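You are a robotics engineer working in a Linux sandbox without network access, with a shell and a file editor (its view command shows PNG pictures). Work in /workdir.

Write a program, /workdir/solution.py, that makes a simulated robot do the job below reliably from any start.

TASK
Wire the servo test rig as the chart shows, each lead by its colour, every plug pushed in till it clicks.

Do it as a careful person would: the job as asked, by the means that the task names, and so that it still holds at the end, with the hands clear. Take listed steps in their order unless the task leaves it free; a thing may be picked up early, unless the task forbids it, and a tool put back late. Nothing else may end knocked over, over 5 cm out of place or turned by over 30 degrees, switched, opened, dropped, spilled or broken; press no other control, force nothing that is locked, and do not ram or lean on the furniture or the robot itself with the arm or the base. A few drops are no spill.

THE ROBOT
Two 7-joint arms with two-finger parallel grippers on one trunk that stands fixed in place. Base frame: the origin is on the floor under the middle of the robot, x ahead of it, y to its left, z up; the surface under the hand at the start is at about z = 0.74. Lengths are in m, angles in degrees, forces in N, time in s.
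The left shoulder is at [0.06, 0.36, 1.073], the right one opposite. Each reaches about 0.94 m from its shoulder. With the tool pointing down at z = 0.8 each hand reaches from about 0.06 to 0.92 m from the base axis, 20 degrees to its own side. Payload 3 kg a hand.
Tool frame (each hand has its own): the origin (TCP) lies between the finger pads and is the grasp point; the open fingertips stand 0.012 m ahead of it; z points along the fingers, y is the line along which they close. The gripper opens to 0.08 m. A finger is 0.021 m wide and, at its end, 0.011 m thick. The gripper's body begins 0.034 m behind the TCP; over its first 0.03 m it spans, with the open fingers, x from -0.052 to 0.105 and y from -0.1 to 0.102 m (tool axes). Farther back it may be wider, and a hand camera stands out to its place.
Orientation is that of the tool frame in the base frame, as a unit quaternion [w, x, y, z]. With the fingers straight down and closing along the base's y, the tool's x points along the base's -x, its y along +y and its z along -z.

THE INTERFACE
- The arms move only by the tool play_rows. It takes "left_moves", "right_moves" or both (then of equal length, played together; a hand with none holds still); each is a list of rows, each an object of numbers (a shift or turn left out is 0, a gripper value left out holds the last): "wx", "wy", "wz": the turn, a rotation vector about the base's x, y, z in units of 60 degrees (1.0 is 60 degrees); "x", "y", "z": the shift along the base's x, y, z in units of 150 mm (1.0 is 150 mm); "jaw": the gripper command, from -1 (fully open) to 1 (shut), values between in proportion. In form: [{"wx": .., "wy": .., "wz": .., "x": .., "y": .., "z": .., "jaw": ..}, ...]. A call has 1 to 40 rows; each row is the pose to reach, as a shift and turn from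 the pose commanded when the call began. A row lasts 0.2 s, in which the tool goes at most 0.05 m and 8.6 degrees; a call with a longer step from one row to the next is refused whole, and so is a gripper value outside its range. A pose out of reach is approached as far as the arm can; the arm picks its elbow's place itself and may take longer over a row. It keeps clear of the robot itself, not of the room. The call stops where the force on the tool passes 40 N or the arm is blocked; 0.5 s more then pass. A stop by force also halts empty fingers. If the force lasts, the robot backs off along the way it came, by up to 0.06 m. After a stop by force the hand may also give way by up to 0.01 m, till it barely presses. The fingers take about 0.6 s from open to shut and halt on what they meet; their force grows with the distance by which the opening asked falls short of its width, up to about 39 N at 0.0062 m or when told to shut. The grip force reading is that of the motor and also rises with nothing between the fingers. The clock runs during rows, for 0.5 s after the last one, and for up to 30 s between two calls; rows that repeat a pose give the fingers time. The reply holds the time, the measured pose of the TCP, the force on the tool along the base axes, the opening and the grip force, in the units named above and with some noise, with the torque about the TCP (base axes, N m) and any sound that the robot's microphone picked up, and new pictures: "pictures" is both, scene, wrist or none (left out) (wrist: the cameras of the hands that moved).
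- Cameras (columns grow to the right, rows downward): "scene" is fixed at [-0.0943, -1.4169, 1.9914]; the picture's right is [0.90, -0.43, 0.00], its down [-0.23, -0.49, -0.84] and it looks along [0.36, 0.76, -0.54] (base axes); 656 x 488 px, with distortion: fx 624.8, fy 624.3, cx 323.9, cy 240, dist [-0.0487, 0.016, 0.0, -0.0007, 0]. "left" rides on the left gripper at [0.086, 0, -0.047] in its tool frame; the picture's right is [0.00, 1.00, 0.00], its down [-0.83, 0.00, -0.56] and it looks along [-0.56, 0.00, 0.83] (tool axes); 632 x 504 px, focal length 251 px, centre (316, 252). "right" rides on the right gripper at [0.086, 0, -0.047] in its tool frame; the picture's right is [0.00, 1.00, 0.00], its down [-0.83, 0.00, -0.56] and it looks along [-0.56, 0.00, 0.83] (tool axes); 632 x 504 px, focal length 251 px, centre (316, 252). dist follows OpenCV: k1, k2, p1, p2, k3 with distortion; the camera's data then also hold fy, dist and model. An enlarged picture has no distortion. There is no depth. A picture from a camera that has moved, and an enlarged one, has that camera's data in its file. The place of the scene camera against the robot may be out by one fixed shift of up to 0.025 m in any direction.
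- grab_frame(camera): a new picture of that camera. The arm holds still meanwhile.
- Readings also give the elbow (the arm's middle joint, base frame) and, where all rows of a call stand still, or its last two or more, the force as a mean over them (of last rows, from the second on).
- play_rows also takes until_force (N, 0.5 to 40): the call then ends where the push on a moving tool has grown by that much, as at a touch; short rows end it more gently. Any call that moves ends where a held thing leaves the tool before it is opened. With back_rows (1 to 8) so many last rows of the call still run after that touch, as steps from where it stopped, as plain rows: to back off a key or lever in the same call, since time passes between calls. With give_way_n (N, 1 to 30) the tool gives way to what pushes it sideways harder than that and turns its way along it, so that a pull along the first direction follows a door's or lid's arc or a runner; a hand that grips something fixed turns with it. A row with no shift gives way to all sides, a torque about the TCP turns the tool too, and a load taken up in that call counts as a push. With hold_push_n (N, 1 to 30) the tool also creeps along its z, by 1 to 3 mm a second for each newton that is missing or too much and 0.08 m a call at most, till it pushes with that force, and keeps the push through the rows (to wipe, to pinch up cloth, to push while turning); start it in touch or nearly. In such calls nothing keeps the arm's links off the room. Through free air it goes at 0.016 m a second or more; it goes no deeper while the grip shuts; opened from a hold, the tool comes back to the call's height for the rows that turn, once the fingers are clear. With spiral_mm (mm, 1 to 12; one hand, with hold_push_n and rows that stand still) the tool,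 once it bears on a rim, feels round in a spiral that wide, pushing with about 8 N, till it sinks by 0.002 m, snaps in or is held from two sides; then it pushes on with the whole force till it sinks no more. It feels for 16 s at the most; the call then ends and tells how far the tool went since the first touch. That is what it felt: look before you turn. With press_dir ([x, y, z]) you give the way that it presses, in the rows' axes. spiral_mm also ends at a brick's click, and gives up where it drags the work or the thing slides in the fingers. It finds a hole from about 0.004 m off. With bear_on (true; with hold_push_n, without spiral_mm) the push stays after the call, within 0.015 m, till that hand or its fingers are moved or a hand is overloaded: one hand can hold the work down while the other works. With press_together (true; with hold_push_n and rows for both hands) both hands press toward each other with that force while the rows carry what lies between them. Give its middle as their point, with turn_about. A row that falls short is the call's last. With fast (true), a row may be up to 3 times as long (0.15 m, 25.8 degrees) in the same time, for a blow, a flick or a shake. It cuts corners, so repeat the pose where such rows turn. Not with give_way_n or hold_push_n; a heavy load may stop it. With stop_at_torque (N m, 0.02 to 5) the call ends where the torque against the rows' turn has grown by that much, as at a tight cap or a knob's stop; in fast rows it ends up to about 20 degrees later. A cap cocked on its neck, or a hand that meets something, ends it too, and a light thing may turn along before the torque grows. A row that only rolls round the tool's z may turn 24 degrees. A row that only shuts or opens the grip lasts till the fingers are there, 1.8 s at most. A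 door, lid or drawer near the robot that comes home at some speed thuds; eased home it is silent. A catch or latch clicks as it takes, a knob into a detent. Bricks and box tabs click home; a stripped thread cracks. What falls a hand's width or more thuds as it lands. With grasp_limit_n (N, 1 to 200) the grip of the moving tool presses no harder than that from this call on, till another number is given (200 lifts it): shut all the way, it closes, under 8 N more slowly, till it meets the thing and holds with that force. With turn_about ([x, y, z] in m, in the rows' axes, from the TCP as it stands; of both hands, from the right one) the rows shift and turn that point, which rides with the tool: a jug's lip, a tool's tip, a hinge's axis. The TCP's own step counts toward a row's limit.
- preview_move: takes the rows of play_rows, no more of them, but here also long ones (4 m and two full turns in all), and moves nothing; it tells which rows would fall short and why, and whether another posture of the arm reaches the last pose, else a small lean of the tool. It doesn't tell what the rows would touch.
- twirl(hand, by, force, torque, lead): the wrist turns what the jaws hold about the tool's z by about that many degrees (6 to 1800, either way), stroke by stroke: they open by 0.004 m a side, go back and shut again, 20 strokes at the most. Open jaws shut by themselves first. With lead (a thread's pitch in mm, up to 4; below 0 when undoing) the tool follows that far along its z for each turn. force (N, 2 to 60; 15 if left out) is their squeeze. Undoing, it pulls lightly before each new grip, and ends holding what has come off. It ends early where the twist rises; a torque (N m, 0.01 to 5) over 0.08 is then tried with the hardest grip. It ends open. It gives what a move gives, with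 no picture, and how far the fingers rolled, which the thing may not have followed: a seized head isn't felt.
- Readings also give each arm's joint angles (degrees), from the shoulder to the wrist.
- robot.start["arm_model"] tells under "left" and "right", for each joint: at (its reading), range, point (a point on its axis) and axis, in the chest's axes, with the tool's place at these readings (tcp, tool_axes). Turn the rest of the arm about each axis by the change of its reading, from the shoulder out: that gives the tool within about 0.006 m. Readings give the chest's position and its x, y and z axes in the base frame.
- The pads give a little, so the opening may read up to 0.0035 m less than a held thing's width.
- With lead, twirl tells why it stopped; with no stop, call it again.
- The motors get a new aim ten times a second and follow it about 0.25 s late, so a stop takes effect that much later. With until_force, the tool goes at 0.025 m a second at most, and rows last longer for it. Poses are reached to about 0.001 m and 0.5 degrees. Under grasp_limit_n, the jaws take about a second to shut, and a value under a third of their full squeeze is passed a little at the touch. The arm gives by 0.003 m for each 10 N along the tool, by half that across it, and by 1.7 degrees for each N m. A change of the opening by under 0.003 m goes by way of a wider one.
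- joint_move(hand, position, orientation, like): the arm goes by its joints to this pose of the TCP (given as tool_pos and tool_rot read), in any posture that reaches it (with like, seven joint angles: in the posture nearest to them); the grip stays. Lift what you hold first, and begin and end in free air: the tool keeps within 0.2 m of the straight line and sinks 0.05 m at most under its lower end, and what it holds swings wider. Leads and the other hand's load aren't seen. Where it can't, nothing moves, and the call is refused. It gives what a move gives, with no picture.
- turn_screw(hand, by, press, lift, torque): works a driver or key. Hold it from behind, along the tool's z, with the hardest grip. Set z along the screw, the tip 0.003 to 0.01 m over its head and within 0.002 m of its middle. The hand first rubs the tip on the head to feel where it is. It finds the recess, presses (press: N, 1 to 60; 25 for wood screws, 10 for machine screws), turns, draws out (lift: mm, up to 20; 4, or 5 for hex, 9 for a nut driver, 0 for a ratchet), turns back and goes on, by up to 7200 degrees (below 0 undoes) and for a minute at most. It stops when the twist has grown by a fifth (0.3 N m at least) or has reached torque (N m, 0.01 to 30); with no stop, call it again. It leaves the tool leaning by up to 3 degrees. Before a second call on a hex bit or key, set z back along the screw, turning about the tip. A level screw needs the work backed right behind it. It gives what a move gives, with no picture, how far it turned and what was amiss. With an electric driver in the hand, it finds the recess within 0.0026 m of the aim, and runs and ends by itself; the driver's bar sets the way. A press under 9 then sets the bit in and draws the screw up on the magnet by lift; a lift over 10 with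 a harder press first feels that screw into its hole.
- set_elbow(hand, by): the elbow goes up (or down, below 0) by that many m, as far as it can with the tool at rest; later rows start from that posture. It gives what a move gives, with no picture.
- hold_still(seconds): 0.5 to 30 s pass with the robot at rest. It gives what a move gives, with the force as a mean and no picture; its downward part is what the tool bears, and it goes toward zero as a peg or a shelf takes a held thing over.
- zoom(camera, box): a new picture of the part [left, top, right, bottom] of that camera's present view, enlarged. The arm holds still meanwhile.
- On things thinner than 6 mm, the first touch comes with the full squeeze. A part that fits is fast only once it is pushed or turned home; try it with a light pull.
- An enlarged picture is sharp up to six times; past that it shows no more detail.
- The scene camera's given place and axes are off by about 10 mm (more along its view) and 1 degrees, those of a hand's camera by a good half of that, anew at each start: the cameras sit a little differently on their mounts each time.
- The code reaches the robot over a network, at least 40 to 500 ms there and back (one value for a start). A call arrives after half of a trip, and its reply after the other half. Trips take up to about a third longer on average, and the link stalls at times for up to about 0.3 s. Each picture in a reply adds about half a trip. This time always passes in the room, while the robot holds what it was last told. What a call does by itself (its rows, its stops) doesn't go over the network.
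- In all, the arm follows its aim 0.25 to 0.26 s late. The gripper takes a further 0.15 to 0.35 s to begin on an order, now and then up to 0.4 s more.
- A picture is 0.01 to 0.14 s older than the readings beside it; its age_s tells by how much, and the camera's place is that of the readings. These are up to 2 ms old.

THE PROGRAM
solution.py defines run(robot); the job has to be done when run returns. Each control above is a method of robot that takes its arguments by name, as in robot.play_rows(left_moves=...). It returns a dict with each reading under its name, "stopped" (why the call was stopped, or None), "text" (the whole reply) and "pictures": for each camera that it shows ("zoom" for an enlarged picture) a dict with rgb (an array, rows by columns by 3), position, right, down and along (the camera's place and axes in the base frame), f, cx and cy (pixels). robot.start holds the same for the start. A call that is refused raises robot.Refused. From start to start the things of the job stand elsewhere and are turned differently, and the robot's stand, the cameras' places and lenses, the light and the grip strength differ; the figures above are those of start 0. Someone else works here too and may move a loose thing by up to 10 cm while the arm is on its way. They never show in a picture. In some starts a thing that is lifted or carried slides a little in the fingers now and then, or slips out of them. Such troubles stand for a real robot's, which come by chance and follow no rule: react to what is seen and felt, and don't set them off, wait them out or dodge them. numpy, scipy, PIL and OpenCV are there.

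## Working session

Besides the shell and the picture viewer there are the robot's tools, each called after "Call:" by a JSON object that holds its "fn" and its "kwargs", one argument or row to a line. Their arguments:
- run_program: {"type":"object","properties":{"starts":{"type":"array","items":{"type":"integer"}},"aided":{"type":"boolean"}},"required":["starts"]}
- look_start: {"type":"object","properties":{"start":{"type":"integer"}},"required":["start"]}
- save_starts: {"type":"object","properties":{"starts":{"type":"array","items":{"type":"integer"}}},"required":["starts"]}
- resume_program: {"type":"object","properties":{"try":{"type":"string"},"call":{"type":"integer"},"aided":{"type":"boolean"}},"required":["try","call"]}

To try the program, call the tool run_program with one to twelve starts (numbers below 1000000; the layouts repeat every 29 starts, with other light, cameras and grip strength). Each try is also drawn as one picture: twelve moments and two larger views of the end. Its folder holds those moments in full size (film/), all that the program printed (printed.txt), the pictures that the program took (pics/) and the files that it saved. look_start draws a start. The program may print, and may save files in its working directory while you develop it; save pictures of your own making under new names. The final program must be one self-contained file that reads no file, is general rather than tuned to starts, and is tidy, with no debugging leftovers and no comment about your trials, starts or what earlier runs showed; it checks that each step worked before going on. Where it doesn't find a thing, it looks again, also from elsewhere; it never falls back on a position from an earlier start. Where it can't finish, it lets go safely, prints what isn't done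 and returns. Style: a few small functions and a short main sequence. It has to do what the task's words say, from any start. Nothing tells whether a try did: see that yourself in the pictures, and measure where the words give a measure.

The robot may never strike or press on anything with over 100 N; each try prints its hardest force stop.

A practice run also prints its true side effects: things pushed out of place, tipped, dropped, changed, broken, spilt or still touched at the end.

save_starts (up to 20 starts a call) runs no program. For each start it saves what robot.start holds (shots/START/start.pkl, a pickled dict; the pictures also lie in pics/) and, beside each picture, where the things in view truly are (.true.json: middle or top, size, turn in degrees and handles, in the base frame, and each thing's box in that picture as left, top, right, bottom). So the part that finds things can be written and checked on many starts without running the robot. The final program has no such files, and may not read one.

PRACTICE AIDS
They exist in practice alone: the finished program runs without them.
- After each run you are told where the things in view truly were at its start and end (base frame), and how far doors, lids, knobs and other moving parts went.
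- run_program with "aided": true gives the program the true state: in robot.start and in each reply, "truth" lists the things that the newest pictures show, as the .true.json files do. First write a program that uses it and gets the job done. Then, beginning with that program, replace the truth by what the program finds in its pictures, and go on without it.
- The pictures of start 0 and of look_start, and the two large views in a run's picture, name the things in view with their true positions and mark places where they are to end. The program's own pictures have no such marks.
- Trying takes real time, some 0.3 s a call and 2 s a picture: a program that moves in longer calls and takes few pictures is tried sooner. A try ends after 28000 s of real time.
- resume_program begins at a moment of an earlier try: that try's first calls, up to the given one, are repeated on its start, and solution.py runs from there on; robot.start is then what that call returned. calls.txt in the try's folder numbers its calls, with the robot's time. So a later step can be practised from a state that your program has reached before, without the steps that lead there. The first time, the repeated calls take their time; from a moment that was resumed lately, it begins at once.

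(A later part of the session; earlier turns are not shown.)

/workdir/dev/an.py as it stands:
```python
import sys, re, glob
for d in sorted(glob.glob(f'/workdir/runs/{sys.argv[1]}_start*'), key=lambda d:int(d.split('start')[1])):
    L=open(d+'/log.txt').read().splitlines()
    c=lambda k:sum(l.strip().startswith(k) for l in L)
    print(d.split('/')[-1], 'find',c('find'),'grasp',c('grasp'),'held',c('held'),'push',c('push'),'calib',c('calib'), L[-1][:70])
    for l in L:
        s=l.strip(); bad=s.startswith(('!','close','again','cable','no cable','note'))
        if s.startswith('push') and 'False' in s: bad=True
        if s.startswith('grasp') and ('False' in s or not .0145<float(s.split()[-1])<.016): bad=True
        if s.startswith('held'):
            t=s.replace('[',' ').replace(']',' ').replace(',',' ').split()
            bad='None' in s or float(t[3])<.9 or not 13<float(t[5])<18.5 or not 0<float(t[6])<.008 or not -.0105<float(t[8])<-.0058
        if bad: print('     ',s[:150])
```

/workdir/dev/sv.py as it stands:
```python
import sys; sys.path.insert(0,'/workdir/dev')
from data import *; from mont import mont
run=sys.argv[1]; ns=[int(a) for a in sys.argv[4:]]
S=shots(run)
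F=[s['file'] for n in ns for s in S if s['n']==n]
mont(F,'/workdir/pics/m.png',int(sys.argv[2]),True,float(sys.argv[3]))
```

```bash
cd /workdir; python3 dev/an.py 018; cut -c1-170 runs/018_start13/log.txt
```

```text
018_start1 find 37 grasp 25 held 17 push 10 calib 2 real time 1341 calls 585 pictures 125 elbow 0.4187
      note DROP 60 [-0.175, -0.266, 0.005] 12 0.0002
      note DROP 92 [-0.133, -0.157, 0.005] -11 0.0003
      note DROP 176 [-0.04, 0.049, 0.009] 0 0.0
      held 234 right 0.9279 0.015 15.2005 [0.0047, -0.0005, -0.0106]
      note DROP 301 [-0.035, -0.228, 0.008] 0 0.0001
      cable 314 [0.6994, -0.0887, 0.7542] 0.0 [-0.0, 0.0001, 0.0001] 0.0033
      held 332 right 1.0 0.0152 25.9663 [0.0045, -0.0003, -0.0106]
      note HALF 341 0.0038
      push 341 base servo IN False [-0.0143, 0.0003, 0.0404] 0.0
      cable 353 [0.6967, -0.0902, 0.7542] 0.0 [0.0005, -0.0011, 0.0002] 0.0033
      held 371 right 0.8726 0.0155 25.3508 [0.0095, 0.0004, -0.0094]
      push 377 base servo IN False [-0.0058, -0.0003, -0.0018] 0.0149
      held 380 right 0.839 0.0149 29.2554 [0.0183, 0.0011, -0.016]
      ! 381 ['heard: pop']
      held 423 left 0.9992 0.0151 12.3681 [0.001, 0.0003, -0.0083]
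      held 458 right 0.838 0.0149 25.7005 [0.0163, 0.0007, -0.0099]
      held 481 right 0.7998 0.0154 21.8704 [0.0163, 0.0007, -0.0091]
      held 504 right 0.8201 0.0154 23.9507 [0.0163, 0.0013, -0.0101]
      held 533 right 0.9854 0.0151 8.6258 [0.0027, -0.0001, -0.0129]
      held 552 right 0.9955 0.0148 11.4457 [0.0037, -0.0001, -0.0122]
      again 568 wrist servo IN False
018_start9 find 22 grasp 19 held 8 push 8 calib 2 real time 849 calls 385 pictures 79 elbow 0.453
      note DROP 45 [-0.236, -0.101, 0.005] 12 0.0003
      note DROP 74 [-0.205, -0.173, 0.005] 50 0.0
      note DROP 141 [-0.27, 0.314, 0.005] 47 0.0
      note DROP 156 [-0.269, 0.317, 0.005] 37 0.0002
      held 202 left 0.8843 0.0149 16.0098 [0.0044, 0.0003, -0.009]
      held 222 left 0.8361 0.0149 16.7275 [0.0021, 0.0003, -0.0077]
      note HALF 271 0.0071
      push 271 base servo OUT False [-0.0068, -0.0006, 0.04] 0.0002
      again 281 base servo OUT True
018_start12 find 24 grasp 20 held 9 push 8 calib 2 real time 983 calls 426 pictures 88 elbow 0.3991
      note DROP 65 [-0.284, -0.133, 0.005] 75 0.0001
      note DROP 79 [-0.262, -0.151, 0.006] 62 0.0
      grasp 156 left [0.5957, 0.1903, 0.7587] yaw -49.8284 ok True [-0.0, -0.0009, 0.0002] width 0.0145
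      grasp 174 left [0.686, 0.1426, 0.7587] yaw -14.643 ok True [0.0, 0.0007, 0.0005] width 0.0144
      held 233 right 0.9575 0.0148 16.4974 [0.0049, -0.0002, -0.0111]
      note DROP 238 [-0.038, -0.118, 0.011] 0 0.0002
      cable 250 [0.693, -0.062, 0.7541] 0.0 [-0.0001, 0.0002, 0.0013] 0.0023
      grasp 264 right [0.6519, -0.0625, 0.7569] yaw 6.1143 ok True [0.0002, 0.0009, 0.0008] width 0.0145
      note DROP 269 [-0.115, -0.119, 0.027] 1 0.0
      note HALF 294 0.0071
      push 294 wrist servo IN False [-0.0069, -0.0013, 0.04] 0.0
      again 304 wrist servo IN True
      held 342 right 0.9863 0.015 27.5303 [0.0034, -0.0003, -0.0076]
018_start13 find 37 grasp 29 held 8 push 7 calib 2 real time 1359 calls 591 pictures 124 elbow 0.4711
      !! 95 stopped in row 12 (left hand): the arm was blocked (forearm on something outside); the commanded pose is now the measured one
      note DROP 115 [-0.289, 0.173, 0.004] -19 0.0001
      note DROP 184 [-0.035, 0.048, 0.009] 0 0.0002
      cable 196 [0.6918, 0.0786, 0.7536] 0.0 [-0.0001, 0.0006, 0.0009] 0.0026
      note DROP 215 [-0.114, 0.057, 0.025] -2 0.0
      held 273 right 0.9816 0.0147 13.8339 [0.0111, 0.0001, -0.0099]
      note DROP 336 [-0.21, -0.209, 0.025] -71 0.0
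      grasp 398 left [0.5283, 0.1597, 0.7586] yaw -51.2197 ok True [-0.0012, 0.0008, 0.0004] width 0.0139
      grasp 414 left [0.5547, 0.1428, 0.7586] yaw -58.7186 ok True [-0.0001, -0.0007, -0.0005] width 0.014
      grasp 430 left [0.553, 0.1451, 0.7586] yaw -57.307 ok True [0.0004, 0.0001, 0.0011] width 0.0138
      grasp 447 left [0.5539, 0.1429, 0.7586] yaw -58.429 ok True [0.0001, 0.0003, 0.0002] width 0.014
      grasp 463 left [0.5544, 0.1405, 0.7586] yaw -57.5518 ok True [-0.0001, 0.0001, -0.0008] width 0.0139
      grasp 489 left [0.5533, 0.1431, 0.7586] yaw -57.3885 ok True [0.0003, -0.001, -0.0012] width 0.014
      grasp 506 left [0.5541, 0.1442, 0.7586] yaw -58.3252 ok True [0.0008, -0.0, -0.0009] width 0.0141
      grasp 522 left [0.5539, 0.1446, 0.7586] yaw -58.2707 ok True [0.0, -0.0004, 0.0006] width 0.0137
      grasp 538 left [0.554, 0.1446, 0.7586] yaw -58.0647 ok True [0.0006, 0.0004, 0.0016] width 0.014
      grasp 555 left [0.553, 0.1426, 0.7586] yaw -57.3234 ok True [-0.0003, -0.0005, 0.0002] width 0.0136
      grasp 571 left [0.5546, 0.1452, 0.7586] yaw -58.9636 ok True [0.0, -0.0015, -0.0009] width 0.0141
018_start27 find 24 grasp 19 held 10 push 9 calib 2 real time 927 calls 421 pictures 89 elbow 0.3901
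      note DROP 98 [-0.29, 0.111, 0.004] -48 0.0001
      note DROP 184 [-0.104, 0.22, 0.022] 0 0.0002
      note DROP 223 [-0.116, -0.067, 0.024] 41 0.0
      note HALF 248 0.0021
      push 248 wrist servo IN False [-0.0114, 0.0011, 0.0397] 0.0
      cable 260 [0.6943, -0.0668, 0.754] 0.0 [-0.0018, 0.0006, 0.001] 0.0027
      note DROP 320 [-0.269, -0.14, 0.024] 47 0.0
018_start28 find 26 grasp 21 held 11 push 9 calib 2 real time 1072 calls 478 pictures 102 elbow 0.4474
      note DROP 131 [-0.18, 0.197, 0.004] 49 0.0
      note DROP 165 [-0.035, 0.047, 0.009] 0 0.0
      close look 174 0.9361 Plug(middle=array([0.72986833, 0.1715618 , 0.74690459]), yaw=np.float64(-7.580800410761924), pitch=0.0)
      note DROP 194 [-0.039, 0.048, 0.006] 0 0.0001
      cable 206 [0.6937, 0.1717, 0.7534] 0.0 [0.0003, 0.0014, 0.001] 0.0032
      note DROP 225 [-0.109, 0.052, 0.026] 0 0.0
      note HALF 355 0.0074
      push 355 controller POWER False [-0.0078, 0.0014, 0.0402] 0.0
      !! 365 stopped in row 10 (left hand): the held thing left the tool; the commanded pose is now the measured one
      again 365 controller POWER False
      grasp 374 left [0.7379, 0.1155, 0.7904] yaw -0.1892 ok True [-0.0006, -0.0002, -0.0013] width 0.0
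      again 374 controller POWER False
      cable 387 [0.6976, 0.1289, 0.7534] 0.0 [0.0007, -0.0001, 0.001] 0.0034
018_start42 find 33 grasp 30 held 8 push 7 calib 2 real time 1220 calls 578 pictures 117 elbow 0.4597
      note DROP 60 [-0.255, -0.239, 0.007] 10 0.0
      !! 110 stopped in row 12 (left hand): the arm was blocked (forearm on something outside); the commanded pose is now the measured one
      note DROP 130 [-0.291, 0.142, 0.005] -39 0.0
      note DROP 146 [-0.29, 0.121, 0.004] -45 0.0003
      held 248 right 0.9817 0.0147 7.593 [0.0103, -0.0, -0.0116]
      note DROP 252 [-0.211, -0.118, 0.024] 22 0.0002
      note HALF 321 0.0042
      push 321 controller BUS False [-0.0083, -0.0021, 0.0403] 0.0002
      again 331 controller BUS True
      grasp 365 left [0.4762, 0.3542, 0.7567] yaw 34.455 ok False [0.0002, 0.0001, 0.0008] width 0.0149
      grasp 385 left [0.5353, 0.1634, 0.7589] yaw -54.2907 ok True [-0.0, 0.0002, 0.0001] width 0.0139
      grasp 402 left [0.5551, 0.1453, 0.7589] yaw -59.1949 ok True [0.0004, 0.0005, -0.0006] width 0.0142
      grasp 418 left [0.5546, 0.1409, 0.7589] yaw -59.3125 ok True [-0.0002, 0.0002, -0.0005] width 0.0139
      grasp 434 left [0.5547, 0.145, 0.7589] yaw -58.7856 ok True [0.001, 0.0005, -0.0005] width 0.0137
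      grasp 451 left [0.556, 0.1413, 0.7589] yaw -60.3676 ok True [0.0005, 0.0002, 0.0004] width 0.0136
      grasp 477 left [0.5566, 0.142, 0.7589] yaw -60.3228 ok True [0.0007, 0.0001, 0.0004] width 0.0137
      grasp 493 left [0.5545, 0.144, 0.7589] yaw -60.025 ok True [0.0001, 0.0002, 0.0004] width 0.0138
      grasp 510 left [0.5563, 0.1428, 0.7589] yaw -60.5228 ok True [0.001, -0.0002, 0.0002] width 0.0139
      grasp 526 left [0.5556, 0.1412, 0.7589] yaw -59.7939 ok True [-0.0003, -0.0017, 0.001] width 0.014
      grasp 542 left [0.554, 0.1408, 0.7589] yaw -59.0774 ok True [0.0, -0.0015, -0.0007] width 0.0139
      grasp 558 left [0.5548, 0.1435, 0.7589] yaw -59.9232 ok True [-0.0005, 0.0002, 0.0001] width 0.0137
018_start70 find 21 grasp 18 held 8 push 8 calib 2 real time 851 calls 374 pictures 78 elbow 0.4015
      note DROP 148 [-0.174, 0.124, 0.003] 13 0.0
      note DROP 163 [-0.182, 0.242, 0.004] 65 0.0003
      note HALF 198 0.0061
      push 198 controller STOP False [-0.0135, -0.0022, 0.0392] 0.0
      again 208 controller STOP True
      held 289 right 0.9724 0.0153 24.2487 [0.0042, -0.0002, -0.0077]
calib left [0.774, 0.0095, 0.782, 0.0] 34 [0.7648, 0.0155, 0.7816, -0.1115] [0.0018, -0.0006, 0.0005, 0.0003, 0.0044, -0.0044]
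calib right [0.765, 0.0275, 0.782, 0.0] 44 [0.765, 0.0152, 0.7827, -0.0355] [-0.0072, -0.0028, 0.0042, 0.0023, -0.0027, 0.0045]
find 33 green 2 [(0.99, -188, -195, -9), (0.99, -180, -143, -9)]
linked 34 green None [[0.577, -0.18, 0.748], [0.584, -0.128, 0.748]]
find 36 green 2 [(0.99, -188, -195, -8), (0.99, -180, -143, -9)]
   grasp 41 right [0.5814, -0.1276, 0.7597] yaw -8.7893 ok True [0.0003, 0.0002, -0.0005] width 0.0148
find 51 green 2 [(0.99, -288, -145, 59), (0.99, -218, -201, 35)]
   grasp 56 right [0.5442, -0.1882, 0.7597] yaw 34.983 ok True [0.0009, 0.0004, 0.0008] width 0.0147
find 66 white 2 [(0.99, -68, -108, 19), (0.99, -51, -157, 19)]
linked 67 white None [[0.697, -0.092, 0.748], [0.714, -0.141, 0.748]]
find 69 white 2 [(0.99, -67, -107, 19), (0.99, -50, -157, 19)]
   grasp 74 right [0.7117, -0.1419, 0.7597] yaw 12.0304 ok True [-0.0003, -0.0006, -0.0008] width 0.0151
find 85 red 2 [(0.99, -131, 116, 26), (0.99, -151, 166, 23)]
linked 86 red [0.6338, 0.1321, 0.7471] [[0.634, 0.132, 0.747], [0.614, 0.182, 0.747]]
   grasp 91 left [0.632, 0.1311, 0.7564] yaw 26.1743 ok True [-0.0005, -0.0009, -0.0016] width 0.015
   !! 95 stopped in row 12 (left hand): the arm was blocked (forearm on something outside); the commanded pose is now the measured one
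find 102 red 2 [(0.99, -304, 302, 28), (0.99, -254, 209, 5)]
linked 103 red None [[0.461, 0.318, 0.747], [0.512, 0.225, 0.747]]
find 105 red 2 [(0.99, -304, 302, 28), (0.99, -254, 209, 5)]
   grasp 110 left [0.5119, 0.2239, 0.7586] yaw 7.3857 ok True [-0.0, -0.0006, -0.0003] width 0.015
   note DROP 115 [-0.289, 0.173, 0.004] -19 0.0001
find 121 red 2 [(0.99, -304, 302, 27), (1.0, -290, 172, -4)]
   grasp 126 left [0.4761, 0.1875, 0.7586] yaw -5.654 ok True [0.0, 0.0006, 0.0016] width 0.0149
find 136 red 2 [(0.99, -292, 97, -35), (0.99, -304, 302, 28)]
   grasp 141 left [0.4747, 0.1143, 0.7586] yaw -42.1684 ok True [-0.0004, 0.0005, 0.0007] width 0.0153
find 151 yellow 2 [(0.98, -158, 37, -43), (0.99, -126, 75, -45)]
linked 152 yellow None [[0.639, 0.09, 0.747], [0.607, 0.052, 0.747]]
find 154 yellow 2 [(0.98, -158, 36, -43), (0.98, -126, 75, -45)]
   grasp 159 left [0.6368, 0.0928, 0.7586] yaw -44.8384 ok True [0.0014, -0.0005, -0.0003] width 0.0149
find 169 yellow 2 [(0.98, -164, 42, -34), (0.99, -180, 269, 53)]
   grasp 174 left [0.5993, 0.0597, 0.7564] yaw -34.2534 ok True [0.0004, 0.0001, 0.0002] width 0.0152
   held 178 left 0.9997 0.0152 17.1806 [0.0017, 0.0002, -0.0086]
   note DROP 184 [-0.035, 0.048, 0.009] 0 0.0002
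gaps 189 yellow [(False, [0.0, -14.16]), (False, [0.0, -14.16])]
find 191 yellow 2 [(0.99, -174, 243, 84), (0.97, -34, 58, -7)]
   cable 196 [0.6918, 0.0786, 0.7536] 0.0 [-0.0001, 0.0006, 0.0009] 0.0026
gaps 203 yellow [(False, [0.0, -14.19]), (False, [0.0, -14.2])]
find 205 yellow 2 [(0.98, -112, 64, -4), (0.99, -174, 238, 61)]
   grasp 210 left [0.6494, 0.0797, 0.7564] yaw -4.4883 ok True [-0.0, 0.0001, -0.0009] width 0.0151
   note DROP 215 [-0.114, 0.057, 0.025] -2 0.0
gaps 220 yellow [(False, [0.0, -14.15]), (False, [0.0, -14.17])]
find 222 yellow 2 [(0.98, -107, 64, -9), (0.99, -174, 237, 60)]
   grasp 227 left [0.6549, 0.0807, 0.7564] yaw -8.6699 ok True [-0.0005, 0.0001, -0.0001] width 0.0151
   held 231 left 0.999 0.0151 17.4632 [0.0028, 0.0, -0.0081]
   push 234 controller STOP True [-0.0029, -0.0004, 0.0008] 0.015
gaps 239 yellow [(True, [1.0, 1.09]), (False, [0.0, -13.19])]
find 241 yellow 1 [(0.99, -169, 230, 85)]
   grasp 246 left [0.596, 0.2434, 0.7564] yaw 85.5758 ok True [0.0004, -0.0017, -0.0005] width 0.015
   held 250 left 0.9836 0.015 17.2877 [0.0034, 0.0002, -0.0076]
   push 256 emergency stop OUT True [-0.0033, -0.0004, 0.0006] 0.015
gaps 261 yellow [(True, [1.0, 1.15]), (True, [1.0, 1.78])]
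find 264 white 2 [(0.99, -176, -339, -65), (0.99, -69, -112, 45)]
   grasp 269 right [0.6918, -0.1016, 0.7575] yaw 27.9147 ok True [0.0005, -0.001, -0.0002] width 0.0148
   held 273 right 0.9816 0.0147 13.8339 [0.0111, 0.0001, -0.0099]
   push 277 wrist servo IN True [0.002, 0.0004, 0.0004] 0.0147
gaps 282 white [(True, [1.0, 0.87]), (False, [0.0, -15.06])]
find 284 white 1 [(0.99, -173, -260, -70)]
   grasp 289 right [0.5896, -0.2417, 0.7575] yaw -70.6175 ok True [-0.0003, 0.0013, 0.0008] width 0.0148
   held 293 right 0.983 0.0148 15.5706 [0.0065, -0.0001, -0.0101]
   push 298 base servo OUT True [0.0009, 0.0005, 0.0004] 0.0148
gaps 303 white [(True, [1.0, 0.61]), (True, [0.99, -0.05])]
find 305 green 2 [(0.99, -286, -148, 54), (0.99, -269, -411, -54)]
   grasp 310 right [0.4766, -0.1349, 0.7575] yaw 53.981 ok True [-0.001, -0.0001, 0.0014] width 0.0148
   held 314 right 0.9991 0.0148 16.6781 [0.0042, -0.0002, -0.0099]
   push 319 controller BUS True [-0.0013, -0.0006, 0.0008] 0.0148
gaps 324 green [(True, [1.0, 0.77]), (False, [0.0, -15.02])]
find 326 green 1 [(0.98, -240, -205, -110)]
   grasp 331 right [0.5257, -0.1868, 0.7575] yaw -95.4086 ok True [-0.0011, -0.0013, 0.0008] width 0.0147
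   note DROP 336 [-0.21, -0.209, 0.025] -71 0.0
gaps 341 green [(True, [1.0, 0.95]), (False, [0.0, -15.06])]
find 344 green 1 [(0.99, -171, -218, -87)]
   grasp 349 right [0.5929, -0.1999, 0.7575] yaw -87.8445 ok True [0.0012, 0.0015, -0.0008] width 0.0151
   held 353 right 0.9039 0.0151 15.3196 [0.0047, -0.0002, -0.008]
   push 358 base servo IN True [-0.0005, 0.0003, 0.0008] 0.0151
gaps 363 green [(True, [1.0, 1.51]), (True, [1.0, 0.9])]
find 366 red 2 [(0.67, -284, 351, -138)]
find 368 red 2 [(0.58, -284, 352, -135), (0.91, -292, 343, 41)]
find 370 red 2 [(0.5, -276, 355, 47), (0.88, -293, 344, 39)]
find 372 red 2 [(0.89, -292, 343, 39)]
   grasp 377 left [0.4698, 0.3583, 0.7564] yaw 40.6719 ok True [-0.0, 0.0011, 0.0016] width 0.0151
   held 381 left 0.9998 0.015 16.718 [0.001, 0.0003, -0.01]
   push 385 controller POWER True [-0.0023, -0.0003, 0.0009] 0.015
gaps 390 red [(True, [1.0, 0.87]), (False, [0.0, -14.18])]
find 393 red 1 [(0.97, -237, 143, 129)]
   grasp 398 left [0.5283, 0.1597, 0.7586] yaw -51.2197 ok True [-0.0012, 0.0008, 0.0004] width 0.0139
gaps 407 red [(True, [1.0, 0.85]), (False, [0.0, -14.18])]
find 409 red 1 [(0.98, -210, 126, 122)]
   grasp 414 left [0.5547, 0.1428, 0.7586] yaw -58.7186 ok True [-0.0001, -0.0007, -0.0005] width 0.014
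gaps 423 red [(True, [1.0, 1.04]), (False, [0.0, -14.17])]
find 425 red 1 [(0.98, -212, 128, 123)]
   grasp 430 left [0.553, 0.1451, 0.7586] yaw -57.307 ok True [0.0004, 0.0001, 0.0011] width 0.0138
gaps 439 red [(True, [1.0, 0.98]), (False, [0.0, -14.16])]
find 442 red 1 [(0.98, -211, 125, 122)]
   grasp 447 left [0.5539, 0.1429, 0.7586] yaw -58.429 ok True [0.0001, 0.0003, 0.0002] width 0.014
gaps 456 red [(True, [1.0, 1.15]), (False, [0.0, -14.19])]
find 458 red 1 [(0.98, -210, 124, 123)]
   grasp 463 left [0.5544, 0.1405, 0.7586] yaw -57.5518 ok True [-0.0001, 0.0001, -0.0008] width 0.0139
gaps 472 red [(True, [1.0, 1.34]), (False, [0.0, -14.15])]
gaps 474 red [(True, [1.0, 1.12]), (False, [0.0, -14.18])]
gaps 477 green [(True, [1.0, 0.82]), (True, [1.0, 0.45])]
gaps 479 white [(True, [1.0, 0.86]), (True, [1.0, 0.19])]
gaps 482 yellow [(True, [0.99, 1.4]), (True, [1.0, 1.66])]
find 484 red 1 [(0.97, -211, 126, 123)]
   grasp 489 left [0.5533, 0.1431, 0.7586] yaw -57.3885 ok True [0.0003, -0.001, -0.0012] width 0.014
gaps 498 red [(True, [1.0, 1.58]), (False, [0.0, -13.22])]
find 501 red 1 [(0.98, -211, 127, 122)]
   grasp 506 left [0.5541, 0.1442, 0.7586] yaw -58.3252 ok True [0.0008, -0.0, -0.0009] width 0.0141
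gaps 515 red [(True, [1.0, 1.03]), (False, [0.0, -14.17])]
find 517 red 1 [(0.98, -211, 127, 122)]
   grasp 522 left [0.5539, 0.1446, 0.7586] yaw -58.2707 ok True [0.0, -0.0004, 0.0006] width 0.0137
gaps 531 red [(True, [1.0, 1.09]), (False, [0.0, -14.15])]
find 533 red 1 [(0.98, -211, 128, 122)]
   grasp 538 left [0.554, 0.1446, 0.7586] yaw -58.0647 ok True [0.0006, 0.0004, 0.0016] width 0.014
gaps 547 red [(True, [1.0, 0.95]), (False, [0.0, -14.13])]
find 550 red 1 [(0.98, -212, 125, 123)]
   grasp 555 left [0.553, 0.1426, 0.7586] yaw -57.3234 ok True [-0.0003, -0.0005, 0.0002] width 0.0136
gaps 564 red [(True, [0.99, 1.5]), (False, [0.0, -14.17])]
find 566 red 1 [(0.98, -210, 128, 121)]
   grasp 571 left [0.5546, 0.1452, 0.7586] yaw -58.9636 ok True [0.0, -0.0015, -0.0009] width 0.0141
gaps 580 red [(True, [1.0, 1.52]), (False, [0.0, -14.16])]
gaps 582 red [(True, [1.0, 0.95]), (False, [0.0, -14.17])]
gaps 585 green [(True, [1.0, 0.79]), (True, [1.0, 0.21])]
gaps 587 white [(True, [1.0, 0.88]), (True, [1.0, 0.15])]
gaps 590 yellow [(True, [1.0, 1.66]), (True, [1.0, 1.85])]
real time 1359 calls 591 pictures 124 elbow 0.4711
```

```bash
cd /workdir; sed -n 72,92p runs/018_start13/moves.txt | cut -c1-260 | head -40; grep -n "^9[0-9] " runs/018_start13/moves.txt | cut -c1-260; ls runs/018_start13 runs/018_start13/film; cat runs/018_start13/printed.txt | head -30
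```

```text
99 190.1 l [0.5031, 0.2287, 0.8692] F [-0.7, 0.0, -0.4] w 0.0301 j [62, 8, -39, 151, 43, 9, -47] 
100 192.8 l [0.6496, 0.1876, 0.9869] F [0.1, 0.7, -0.2] w 0.0798 j [48, 40, -46, 82, 29, 95, -2] 
101 195.3 l [0.6493, 0.1878, 0.987] F [0.4, 0.0, 0.2] w 0.0798 j [13, 31, 1, 84, 5, 89, 13] 
104 198.6 l [0.65, 0.1858, 0.9859] F [0.0, 0.2, -0.2] w 0.0798 j [14, 32, 1, 83, 5, 89, 13] 
106 202.2 l [0.4865, 0.2232, 0.8268] F [-0.7, -0.7, -0.6] w 0.0341 j [36, 14, -22, 153, -32, 0, 52] 
108 204.3 l [0.5121, 0.2234, 0.7831] F [-0.6, 0.0, 0.3] w 0.0341 j [34, 24, -20, 147, -29, -4, 53] 
109 206.5 l [0.5119, 0.2234, 0.7582] F [0.2, 0.7, 0.4] w 0.0341 j [35, 29, -20, 145, -28, -8, 54] 
110 208.0 l [0.5119, 0.2233, 0.7583] F [-0.6, -0.4, -0.1] w 0.015 j [35, 29, -20, 145, -28, -8, 54] 
111 209.5 l [0.5131, 0.2241, 0.7865] F [-0.5, -0.5, -0.3] w 0.015 j [33, 24, -19, 147, -28, -4, 52] 
112 211.5 l [0.4759, 0.1966, 0.7863] F [0.4, -0.8, 0.0] w 0.015 j [31, 22, -16, 151, -38, -9, 40] 
113 212.8 l [0.4758, 0.1889, 0.7857] F [-0.7, -0.1, 0.2] w 0.015 j [30, 22, -15, 150, -40, -9, 38] 
114 214.3 l [0.4758, 0.189, 0.7858] F [0.8, 0.0, 0.1] w 0.0221 j [30, 22, -15, 150, -40, -9, 38] 
115 215.8 l [0.4759, 0.189, 0.7858] F [0.1, -0.7, -0.4] w 0.0001 j [30, 22, -15, 150, -40, -9, 38] 
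116 217.7 l [0.4758, 0.189, 0.7858] F [0.0, -0.1, 0.1] w 0.0302 j [30, 22, -15, 150, -40, -9, 38] 
117 219.7 l [0.4674, 0.1892, 0.8363] F [0.1, 0.4, 0.7] w 0.0302 j [14, 11, 1, 155, -36, -1, 32] 
118 221.0 l [0.4669, 0.1895, 0.8696] F [-0.2, -0.1, 0.0] w 0.0302 j [1, 4, 18, 157, -18, 4, 17] 
119 223.6 l [0.6518, 0.1852, 0.9868] F [-0.6, -0.1, 0.3] w 0.0799 j [-2, 34, 21, 82, -4, 90, 19] 
120 225.3 l [0.6513, 0.1847, 0.9868] F [-0.7, -0.1, 0.9] w 0.0799 j [13, 32, 2, 82, 6, 90, 13] 
122 229.0 l [0.453, 0.1899, 0.827] F [-0.9, -0.2, -0.8] w 0.0341 j [41, 12, -24, 156, -41, -1, 56] 
124 231.3 l [0.4752, 0.1873, 0.7816] F [-0.1, 0.3, -0.2] w 0.0341 j [39, 24, -22, 150, -40, -8, 55] 
125 233.3 l [0.4761, 0.188, 0.7602] F [-0.2, -0.5, -0.5] w 0.0341 j [42, 29, -25, 148, -38, -12, 55] 
63:90 154.8 l [0.6315, 0.1302, 0.7546] F [0.0, 0.1, -0.6] w 0.034 j [37, 41, -14, 116, -10, 15, 62] 
64:91 156.3 l [0.6315, 0.1302, 0.7548] F [0.4, -0.2, 0.5] w 0.015 j [37, 41, -14, 116, -10, 15, 62] 
65:92 157.9 l [0.6296, 0.1325, 0.7826] F [0.0, 1.1, 0.4] w 0.015 j [37, 37, -15, 118, -10, 17, 62] 
66:93 161.6 l [0.5377, 0.0835, 0.9401] F [0.5, -0.6, -0.2] w 0.015 j [50, 9, -18, 132, -18, 33, 73] 
67:94 165.5 l [0.5346, 0.0842, 1.1405] F [-0.8, 0.2, 0.2] w 0.015 j [50, -7, -15, 118, -17, 62, 68] 
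68:95 168.8 l [0.5109, 0.2287, 1.1389] F [-0.2, -0.5, 0.8] w 0.0149 j [54, -30, -35, 137, -18, 53, 2] stopped in row 12 (left hand): the arm was blocked (forearm on something outside); the commanded pose is now t the left forearm leant on something, up to 28 N
69:96 184.9 l [0.5099, 0.2284, 0.7585] F [0.0, -0.3, 0.0] w 0.0149 j [45, 31, -18, 136, 95, 8, -92]  the left forearm leant on something, up to 15 N
70:97 186.4 l [0.5098, 0.2283, 0.7587] F [0.1, -0.6, -0.3] w 0.0301 j [45, 31, -18, 136, 95, 8, -92] 
71:98 188.3 l [0.5026, 0.2288, 0.808] F [0.0, 0.3, -0.4] w 0.0301 j [49, 21, -22, 143, 77, 7, -75] 
72:99 190.1 l [0.5031, 0.2287, 0.8692] F [-0.7, 0.0, -0.4] w 0.0301 j [62, 8, -39, 151, 43, 9, -47] 
runs/018_start13:
calls.txt
film
film.png
log.txt
moves.txt
pics
printed.txt
shots.pkl
solution.py

runs/018_start13/film:
00_0s.png
01_36s.png
02_73s.png
03_110s.png
04_162s.png
05_243s.png
06_378s.png
07_522s.png
08_689s.png
09_807s.png
10_946s.png
11_1085s.png
Not done: the red lead is not home in power unit OUT.
```

```bash
cd /workdir; OMP_NUM_THREADS=1 python3 dev/sv.py 018_start13 3 0.8 86 102 151 366 393 409
```

```text
(no output)
```

View /workdir/pics/m.png

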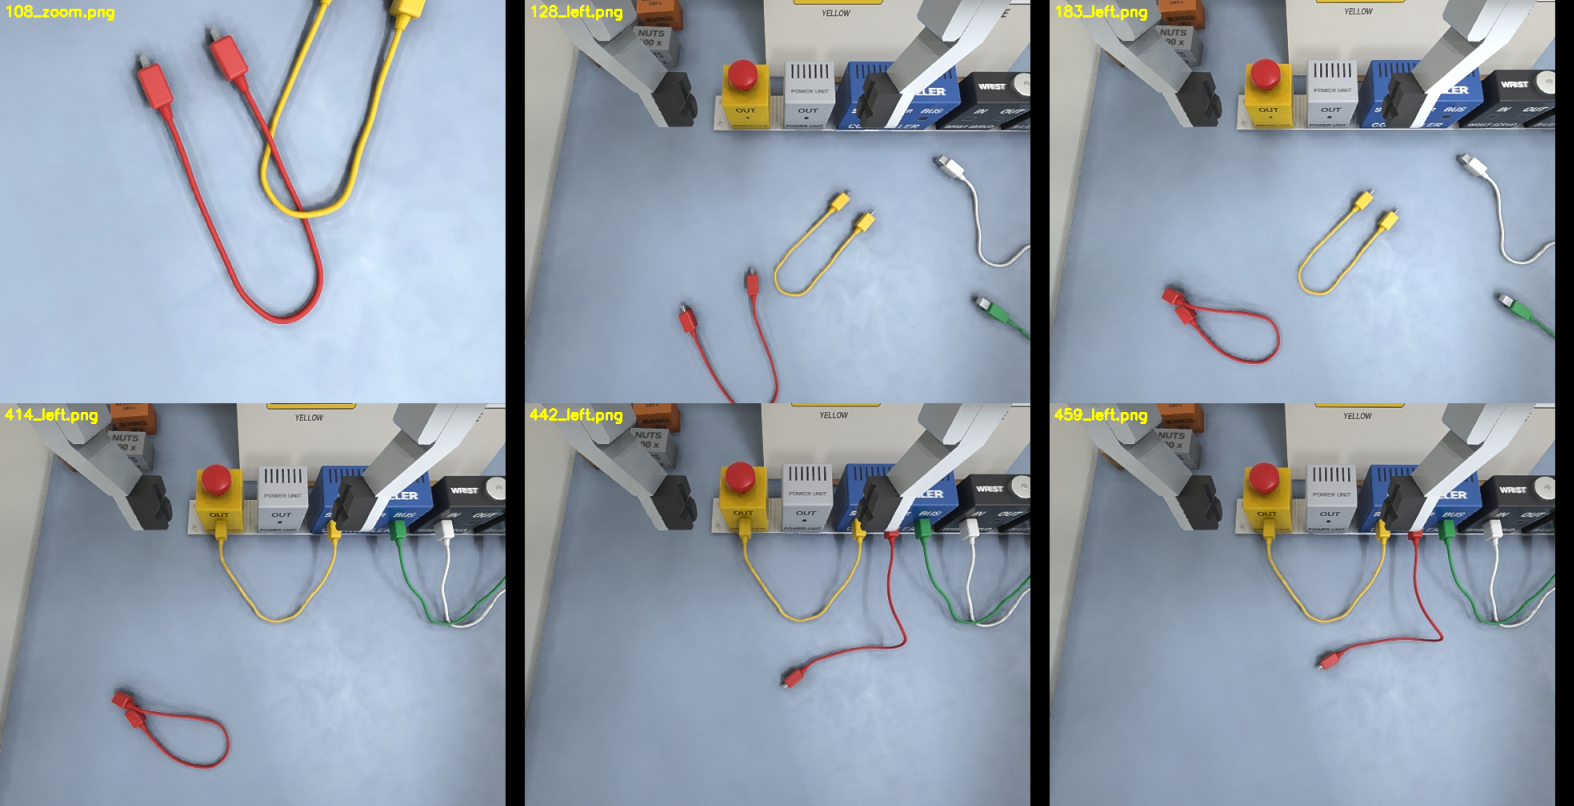

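View /workdir/start0/pics/000_scene.png

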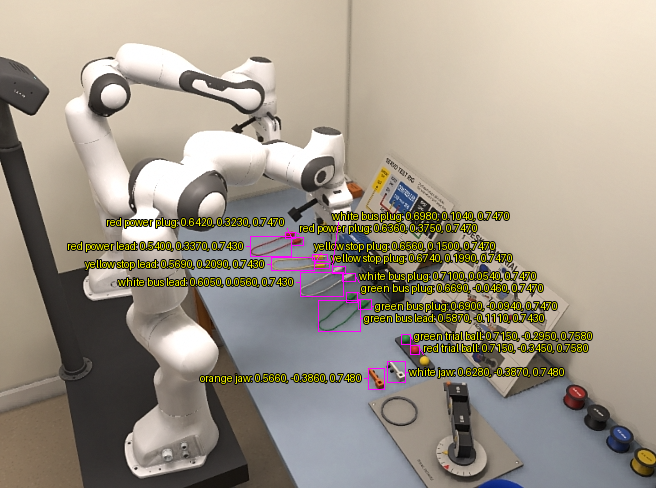

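```bash
cd /workdir; grep -l "leant\|blocked" runs/01[0-8]*/moves.txt; grep "leant\|blocked" runs/01[0-8]*/moves.txt | cut -c1-250; for d in runs/012* runs/017* runs/018*; do echo $d $(tail -1 $d/log.txt | sed 's/.*elbow//') $(grep -m1 "calib left" $d/log.txt | cut -d'[' -f3 | cut -d, -f2); done; cat runs/01[28]*/moves.txt | sed 's/.* j \[[^]]*\]//' | sed 's/[0-9.]\+/N/g' | sort | uniq -c | sort -rn | head -20 | cut -c1-220
```

```text
runs/018_start13/moves.txt
runs/018_start42/moves.txt
runs/018_start13/moves.txt:95 168.8 l [0.5109, 0.2287, 1.1389] F [-0.2, -0.5, 0.8] w 0.0149 j [54, -30, -35, 137, -18, 53, 2] stopped in row 12 (left hand): the arm was blocked (forearm on something outside); the commanded pose is now t the left fore
runs/018_start13/moves.txt:96 184.9 l [0.5099, 0.2284, 0.7585] F [0.0, -0.3, 0.0] w 0.0149 j [45, 31, -18, 136, 95, 8, -92]  the left forearm leant on something, up to 15 N
runs/018_start42/moves.txt:110 149.9 l [0.5087, 0.2317, 1.137] F [-0.5, 0.4, -0.9] w 0.0149 j [51, -29, -32, 138, -16, 53, -1] stopped in row 12 (left hand): the arm was blocked (forearm on something outside); the commanded pose is now t the left for
runs/012_start62 0.4011 0.0647
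runs/012_start64 0.4234 0.115
runs/012_start65 0.3928 0.0652
runs/012_start68 0.3893 0.0652
runs/012_start69 0.3901 0.0653
runs/012_start72 0.4103 0.0652
runs/012_start76 0.3889 0.0653
runs/012_start78 0.3992 0.0658
runs/012_start79 0.4183 0.1144
runs/012_start80 0.4081 0.0651
runs/012_start81 0.41 0.115
runs/012_start82 0.409 0.0656
runs/017_start12 0.3695 0.0648
runs/017_start13 0.3719 0.0155
runs/017_start15 0.3668 0.1143
runs/017_start16 0.3683 0.0653
runs/017_start17 0.3726 0.0154
runs/017_start25 0.366 0.0645
runs/017_start26 0.3632 0.1156
runs/017_start42 0.3701 0.0149
runs/017_start5 0.3721 0.065
runs/017_start70 0.3703 0.0652
runs/017_start71 0.3748 0.0148
runs/017_start99 0.3663 0.0655
runs/018_start1 0.4187 0.1153
runs/018_start12 0.3991 0.0652
runs/018_start13 0.4711 0.0155
runs/018_start27 0.3901 0.0652
runs/018_start28 0.4474 0.1155
runs/018_start42 0.4597 0.015
runs/018_start70 0.4015 0.0651
runs/018_start9 0.453 0.1152
   4612  
    590   head pan, tilt: [N, N]
    358   head pan, tilt: [-N, N] hardest press of base, trunk or arm so far: N N
     77   head pan, tilt: [-N, N]
     55  stopped in row N (left hand): the force on the tool changed by as much as was asked; the commanded pose now li
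     49  stopped in row N (right hand): the force on the tool changed by as much as was asked; the commanded pose now l
     49  stopped in row N (left hand): it sank and bears again, or is held from two sides; the commanded pose is now t the left tool went since the first touch: [N, N, N] heard: snap
     45  stopped in row N (right hand): it sank and bears again, or is held from two sides; the commanded pose is now  the right tool went since the first touch: [N, N, N] heard: snap
     23  stopped in row N (left hand): it sank and bears again, or is held from two sides; the commanded pose is now t the left tool went since the first touch: [N, -N, N] heard: snap
     18  stopped in row N (right hand): it sank and bears again, or is held from two sides; the commanded pose is now  the right tool went since the first touch: [N, -N, N] heard: snap
     14  stopped in row N (left hand): the force on the tool changed by as much as was asked; the commanded pose now li head pan, tilt: [-N, N] hardest press of base, trunk or arm so far: N N
      7  stopped in row N (left hand): the force on the tool changed by as much as was asked; the commanded pose now li head pan, tilt: [N, N]
      6  stopped in row N (right hand): the force on the tool changed by as much as was asked; the commanded pose now l head pan, tilt: [N, N]
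      6  stopped in row N (left hand): it sank and bears again, or is held from two sides; the commanded pose is now t the left tool went since the first touch: [N, -N, N] head pan, tilt: [N, N] heard: snap
      4  stopped in row N (right hand): it sank and bears again, or is held from two sides; the commanded pose is now  the right tool went since the first touch: [N, N, N] head pan, tilt: [N, N] heard: snap
      3  stopped in row N (right hand): the force on the tool changed by as much as was asked; the commanded pose now l head pan, tilt: [-N, N]
      3  stopped in row N (right hand): it sank and bears again, or is held from two sides; the commanded pose is now  the right tool went since the first touch: [N, N, N] head pan, tilt: [-N, N] heard: snap hardest pres
      3  stopped in row N (right hand): it sank and bears again, or is held from two sides; the commanded pose is now  the right tool went since the first touch: [N, -N, N] head pan, tilt: [N, N] heard: snap
      3  stopped in row N (left hand): it sank and bears again, or is held from two sides; the commanded pose is now t the left tool went since the first touch: [N, N, N] head pan, tilt: [N, N] heard: snap
      2  stopped in row N (left hand): it sank and bears again, or is held from two sides; the commanded pose is now t the left tool went since the first touch: [N, -N, N] head pan, tilt: [-N, N] heard: snap hardest pres
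```

```bash
cd /workdir; grep -n "^40[9] \|^41[0-9] \|^42[0-3] " runs/018_start13/moves.txt | cut -c1-200; cut -c1-170 runs/018_start1/log.txt | sed -n 44,120p
```

```text
323:410 754.7 l [0.5432, 0.1618, 0.8273] F [0.0, -0.2, 0.8] w 0.0338 j [-11, 23, 30, 140, -6, 8, -38] 
324:412 756.9 l [0.5543, 0.1423, 0.784] F [0.8, 1.5, 0.0] w 0.0338 j [-2, 31, 21, 135, -9, 5, -34] 
325:413 759.0 l [0.5546, 0.1421, 0.7582] F [0.3, 0.2, 0.0] w 0.0338 j [0, 35, 20, 133, -10, 3, -34] 
326:414 760.5 l [0.5546, 0.1421, 0.7581] F [-0.3, -0.4, -0.4] w 0.014 j [0, 35, 20, 133, -10, 3, -34] 
327:415 762.1 l [0.5552, 0.1438, 0.7857] F [0.1, 0.0, -0.2] w 0.014 j [-4, 31, 23, 135, -9, 6, -35] 
328:416 763.6 l [0.5558, 0.1435, 0.7865] F [-0.8, 0.9, -1.4] w 0.014 j [-10, 32, 28, 134, -13, 9, -45] 
329:417 765.6 l [0.5543, 0.1463, 0.7841] F [-0.3, 0.5, -0.7] w 0.014 j [-20, 36, 37, 130, -19, 19, -66] 
330:418 768.0 l [0.554, 0.1459, 0.7581] F [0.9, -0.2, 0.3] w 0.014 j [-17, 40, 33, 129, -21, 16, -66] stopped in row 2 (left hand): the force on the tool changed by as much as was asked; the commanded
331:419 769.5 l [0.5539, 0.1459, 0.7581] F [0.4, -0.7, 0.2] w 0.03 j [-17, 40, 33, 129, -21, 16, -66] 
332:420 771.4 l [0.5464, 0.1454, 0.8081] F [0.4, 0.2, -0.2] w 0.03 j [-23, 33, 41, 133, -17, 20, -67] 
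333:421 773.2 l [0.5453, 0.1468, 0.8704] F [-0.3, -0.5, -0.2] w 0.03 j [-32, 24, 52, 134, -10, 27, -71] 
334:422 777.1 l [0.7398, 0.0798, 0.9518] F [-0.6, -0.8, -0.7] w 0.03 j [10, 44, 17, 72, -11, 69, 28] 
find 225 white 2 [(0.98, -179, -339, -71), (0.96, -87, -85, 33)]
   grasp 230 right [0.6761, 0.0267, 0.757] yaw 33.043 ok True [0.0005, 0.0, 0.001] width 0.015
   held 234 right 0.9279 0.015 15.2005 [0.0047, -0.0005, -0.0106]
   push 239 wrist servo IN True [0.0011, 0.0004, 0.0004] 0.015
gaps 244 white [(True, [0.98, 1.48]), (False, [0.0, -13.23])]
find 246 white 1 [(0.97, -173, -313, -89), (0.67, -134, -545, 96)]
   grasp 251 right [0.5911, -0.1966, 0.757] yaw -88.6078 ok True [-0.0, 0.0004, -0.0005] width 0.0153
   held 255 right 0.9514 0.0154 14.8175 [0.0063, -0.0004, -0.009]
   push 258 base servo OUT True [0.0005, -0.0, 0.0] 0.0152
gaps 263 white [(True, [1.0, 1.91]), (True, [0.99, 1.44])]
find 265 green 2 [(0.99, -286, -148, 49), (0.99, -266, -409, -53)]
   grasp 271 left [0.4758, -0.0369, 0.7562] yaw 48.3106 ok True [0.0011, 0.0005, 0.0] width 0.0154
   held 275 left 0.9961 0.0154 16.2322 [0.0034, 0.0003, -0.0091]
   push 279 controller BUS True [-0.0012, -0.0003, 0.0005] 0.0153
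gaps 284 green [(True, [1.0, 0.98]), (False, [0.0, -13.21])]
find 287 green 1 [(0.98, -236, -221, -109)]
   grasp 292 right [0.5297, -0.1053, 0.757] yaw -94.2536 ok True [-0.0008, -0.0006, -0.0007] width 0.0152
   held 296 right 0.9394 0.0152 16.6643 [0.0026, -0.0002, -0.0078]
   note DROP 301 [-0.035, -0.228, 0.008] 0 0.0001
gaps 306 green [(True, [0.99, 1.02]), (False, [0.0, -13.21])]
find 308 green 1 [(0.98, -30, -222, -26)]
   cable 314 [0.6994, -0.0887, 0.7542] 0.0 [-0.0, 0.0001, 0.0001] 0.0033
gaps 321 green [(True, [1.0, 0.9]), (False, [0.0, -13.19])]
find 323 green 1 [(0.98, -117, -218, -39)]
   grasp 328 right [0.6447, -0.1032, 0.757] yaw -39.2755 ok True [-0.0001, -0.0003, 0.0009] width 0.0151
   held 332 right 1.0 0.0152 25.9663 [0.0045, -0.0003, -0.0106]
   note HALF 341 0.0038
   push 341 base servo IN False [-0.0143, 0.0003, 0.0404] 0.0
gaps 346 green [(True, [0.99, 0.82]), (False, [0.0, -13.18])]
find 348 green 1 [(0.98, -31, -219, -19)]
   cable 353 [0.6967, -0.0902, 0.7542] 0.0 [0.0005, -0.0011, 0.0002] 0.0033
gaps 360 green [(True, [1.0, 1.1]), (False, [0.0, -13.23])]
find 362 green 1 [(0.99, -120, -220, -37)]
   grasp 367 right [0.6428, -0.1056, 0.757] yaw -37.9717 ok True [-0.0008, -0.0001, -0.0002] width 0.0155
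   held 371 right 0.8726 0.0155 25.3508 [0.0095, 0.0004, -0.0094]
   push 377 base servo IN False [-0.0058, -0.0003, -0.0018] 0.0149
   held 380 right 0.839 0.0149 29.2554 [0.0183, 0.0011, -0.016]
   ! 381 ['heard: pop']
gaps 388 green [(True, [1.0, 0.76]), (False, [0.0, -13.21])]
find 392 red 2 [(0.99, -286, 102, -44), (1.0, -269, 363, 55)]
   grasp 397 left [0.477, 0.2197, 0.7562] yaw -44.2881 ok True [0.0006, -0.0005, -0.0005] width 0.0153
   held 401 left 0.9984 0.0154 17.1362 [0.0017, 0.0004, -0.0079]
   push 406 controller POWER True [-0.0026, -0.0005, 0.0007] 0.0154
gaps 411 red [(True, [1.0, 1.09]), (False, [0.0, -13.23])]
find 414 red 1 [(0.99, -237, 184, 111)]
   grasp 419 left [0.5293, 0.2964, 0.7562] yaw 96.384 ok True [-0.0001, 0.0007, -0.0003] width 0.0151
   held 423 left 0.9992 0.0151 12.3681 [0.001, 0.0003, -0.0083]
   push 427 power unit OUT True [-0.0035, -0.0005, 0.001] 0.0151
gaps 432 red [(True, [1.0, 1.07]), (True, [1.0, 1.88])]
gaps 434 red [(True, [1.0, 0.95]), (True, [1.0, 1.75])]
gaps 436 green [(True, [0.99, 1.66]), (False, [0.0, -14.19])]
gaps 439 white [(True, [1.0, 2.12]), (False, [0.0, -13.19])]
gaps 442 yellow [(True, [0.98, 1.58]), (True, [0.99, 1.95])]
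find 445 green 1 [(0.53, -183, -211, -61)]
find 448 green 1 [(0.83, -181, -219, -63)]
   grasp 454 right [0.5812, -0.1012, 0.757] yaw -64.8418 ok True [0.0004, -0.0, 0.0005] width 0.0149
   held 458 right 0.838 0.0149 25.7005 [0.0163, 0.0007, -0.0099]
gaps 466 green [(True, [0.99, 0.81]), (False, [0.0, -13.23])]
find 468 green 1 [(0.59, -187, -213, -61)]
find 471 green 1 [(0.84, -187, -219, -63)]
   grasp 477 right [0.5765, -0.1008, 0.757] yaw -63.8188 ok True [0.0002, 0.0004, -0.0007] width 0.0149
   held 481 right 0.7998 0.0154 21.8704 [0.0163, 0.0007, -0.0091]
gaps 489 green [(True, [1.0, 1.0]), (False, [0.0, -13.18])]
find 491 green 1 [(0.5, -193, -210, -62)]
find 494 green 1 [(0.83, -191, -220, -62)]
   grasp 500 right [0.5722, -0.1025, 0.757] yaw -64.398 ok True [0.0005, -0.0001, 0.0005] width 0.0154
   held 504 right 0.8201 0.0154 23.9507 [0.0163, 0.0013, -0.0101]
gaps 512 green [(True, [1.0, 0.94]), (False, [0.0, -13.24])]
find 514 green 1 []
find 517 green 1 [(0.71, -196, -218, -65)]
find 520 green 1 []
find 522 green 1 [(0.52, -42, -469, 96), (0.53, -195, -219, -71)]
find 524 white 1 [(0.97, -169, -301, -40), (0.51, -194, -244, 71), (0.68, -134, -545, 96)]
   grasp 529 right [0.5933, -0.1856, 0.757] yaw -39.8842 ok True [-0.0003, -0.0006, -0.0004] width 0.0152
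   held 533 right 0.9854 0.0151 8.6258 [0.0027, -0.0001, -0.0129]
gaps 541 white [(True, [0.99, 2.99]), (False, [0.0, -13.2])]
find 543 white 1 [(0.99, -207, -275, -54)]
```

```bash
cd /workdir; grep -c "hardest press" runs/01[0-8]*/moves.txt | grep -v ":0"; grep -m1 "hardest press" runs/01[0-8]*/moves.txt | cut -c1-300; grep -n "^37[0-9] \|^38[0-9] " runs/018_start1/moves.txt | cut -c1-250; OMP_NUM_THREADS=1 python3 dev/sv.py 018_start1 4 0.62 287 323 332 362 371 380 388 445 458 468 481 524
```

```text
runs/018_start42/moves.txt:381
runs/018_start42/moves.txt:110 149.9 l [0.5087, 0.2317, 1.137] F [-0.5, 0.4, -0.9] w 0.0149 j [51, -29, -32, 138, -16, 53, -1] stopped in row 12 (left hand): the arm was blocked (forearm on something outside); the commanded pose is now t the left forearm leant on something, up to 65 N head pan, tilt
292:370 561.1 r [0.651, -0.114, 0.8078] F [-0.3, -0.5, 0.9] w 0.0155 j [18, 41, 4, 98, 1, 50, 21] 
293:372 563.3 r [0.7129, -0.1117, 0.7925] F [0.8, 0.4, -0.6] w 0.0174 j [31, 44, -11, 106, -11, 8, 34] 
294:373 564.6 r [0.7237, -0.1144, 0.7922] F [-0.7, 0.8, -0.5] w 0.0177 j [31, 46, -11, 104, -11, 9, 34] 
295:374 565.7 r [0.7243, -0.1126, 0.7925] F [-1.5, -0.2, -0.1] w 0.0177 j [31, 46, -11, 104, -11, 9, 34] 
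296:375 566.7 r [0.7237, -0.1141, 0.7925] F [-0.8, 0.6, 0.1] w 0.0177 j [30, 45, -10, 104, -11, 9, 34] 
297:376 567.8 r [0.723, -0.1127, 0.7929] F [-0.1, -0.3, 0.4] w 0.0177 j [31, 45, -11, 104, -11, 9, 34] 
298:377 574.9 r [0.7368, -0.1134, 0.7907] F [1.8, 0.4, 0.3] w 0.0149 j [29, 47, -10, 100, -10, 14, 33] stopped in row 10 (right hand): it sank and bears again, or is held from two sides; the commanded pose is now  the right tool went since the first 
299:378 576.7 r [0.7078, -0.1136, 0.7907] F [1.7, 0.3, -0.1] w 0.0149 j [32, 44, -12, 107, -11, 10, 35] 
300:379 578.6 r [0.6499, -0.1136, 0.8067] F [-0.2, 0.4, 0.0] w 0.0149 j [18, 41, 4, 97, 1, 51, 20] 
301:381 580.9 r [0.5552, -0.1124, 0.807] F [1.7, 1.0, -0.8] w 0.0149 j [46, 27, -19, 132, -14, 12, 64]  heard: pop
302:382 583.1 r [0.5548, -0.1148, 0.7847] F [1.0, 1.6, 0.2] w 0.0149 j [56, 33, -26, 125, -2, 25, 95] 
303:383 585.1 r [0.556, -0.1156, 0.7628] F [1.0, 0.6, 1.7] w 0.0149 j [54, 37, -24, 124, -1, 23, 95] stopped in row 2 (right hand): the force on the tool changed by as much as was asked; the commanded pose now l
304:384 586.2 r [0.556, -0.1155, 0.7626] F [-0.6, 0.8, -0.9] w 0.0302 j [54, 37, -24, 124, -1, 23, 95] 
305:385 587.9 r [0.5474, -0.1159, 0.8118] F [0.7, -0.4, 0.4] w 0.0302 j [58, 29, -28, 128, -4, 27, 96] 
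306:386 589.2 r [0.5474, -0.1157, 0.8711] F [0.3, -0.8, 0.9] w 0.0302 j [61, 21, -31, 128, -7, 34, 97] 
307:387 591.9 r [0.7398, -0.0228, 0.9513] F [-0.4, -0.7, -1.2] w 0.0302 j [31, 49, -8, 62, 7, 72, 23] 
308:389 595.6 r [0.5193, -0.36, 1.0503] F [-0.2, 0.4, 0.1] w 0.0302 j [21, -15, -20, 137, -6, 57, 5] 
```

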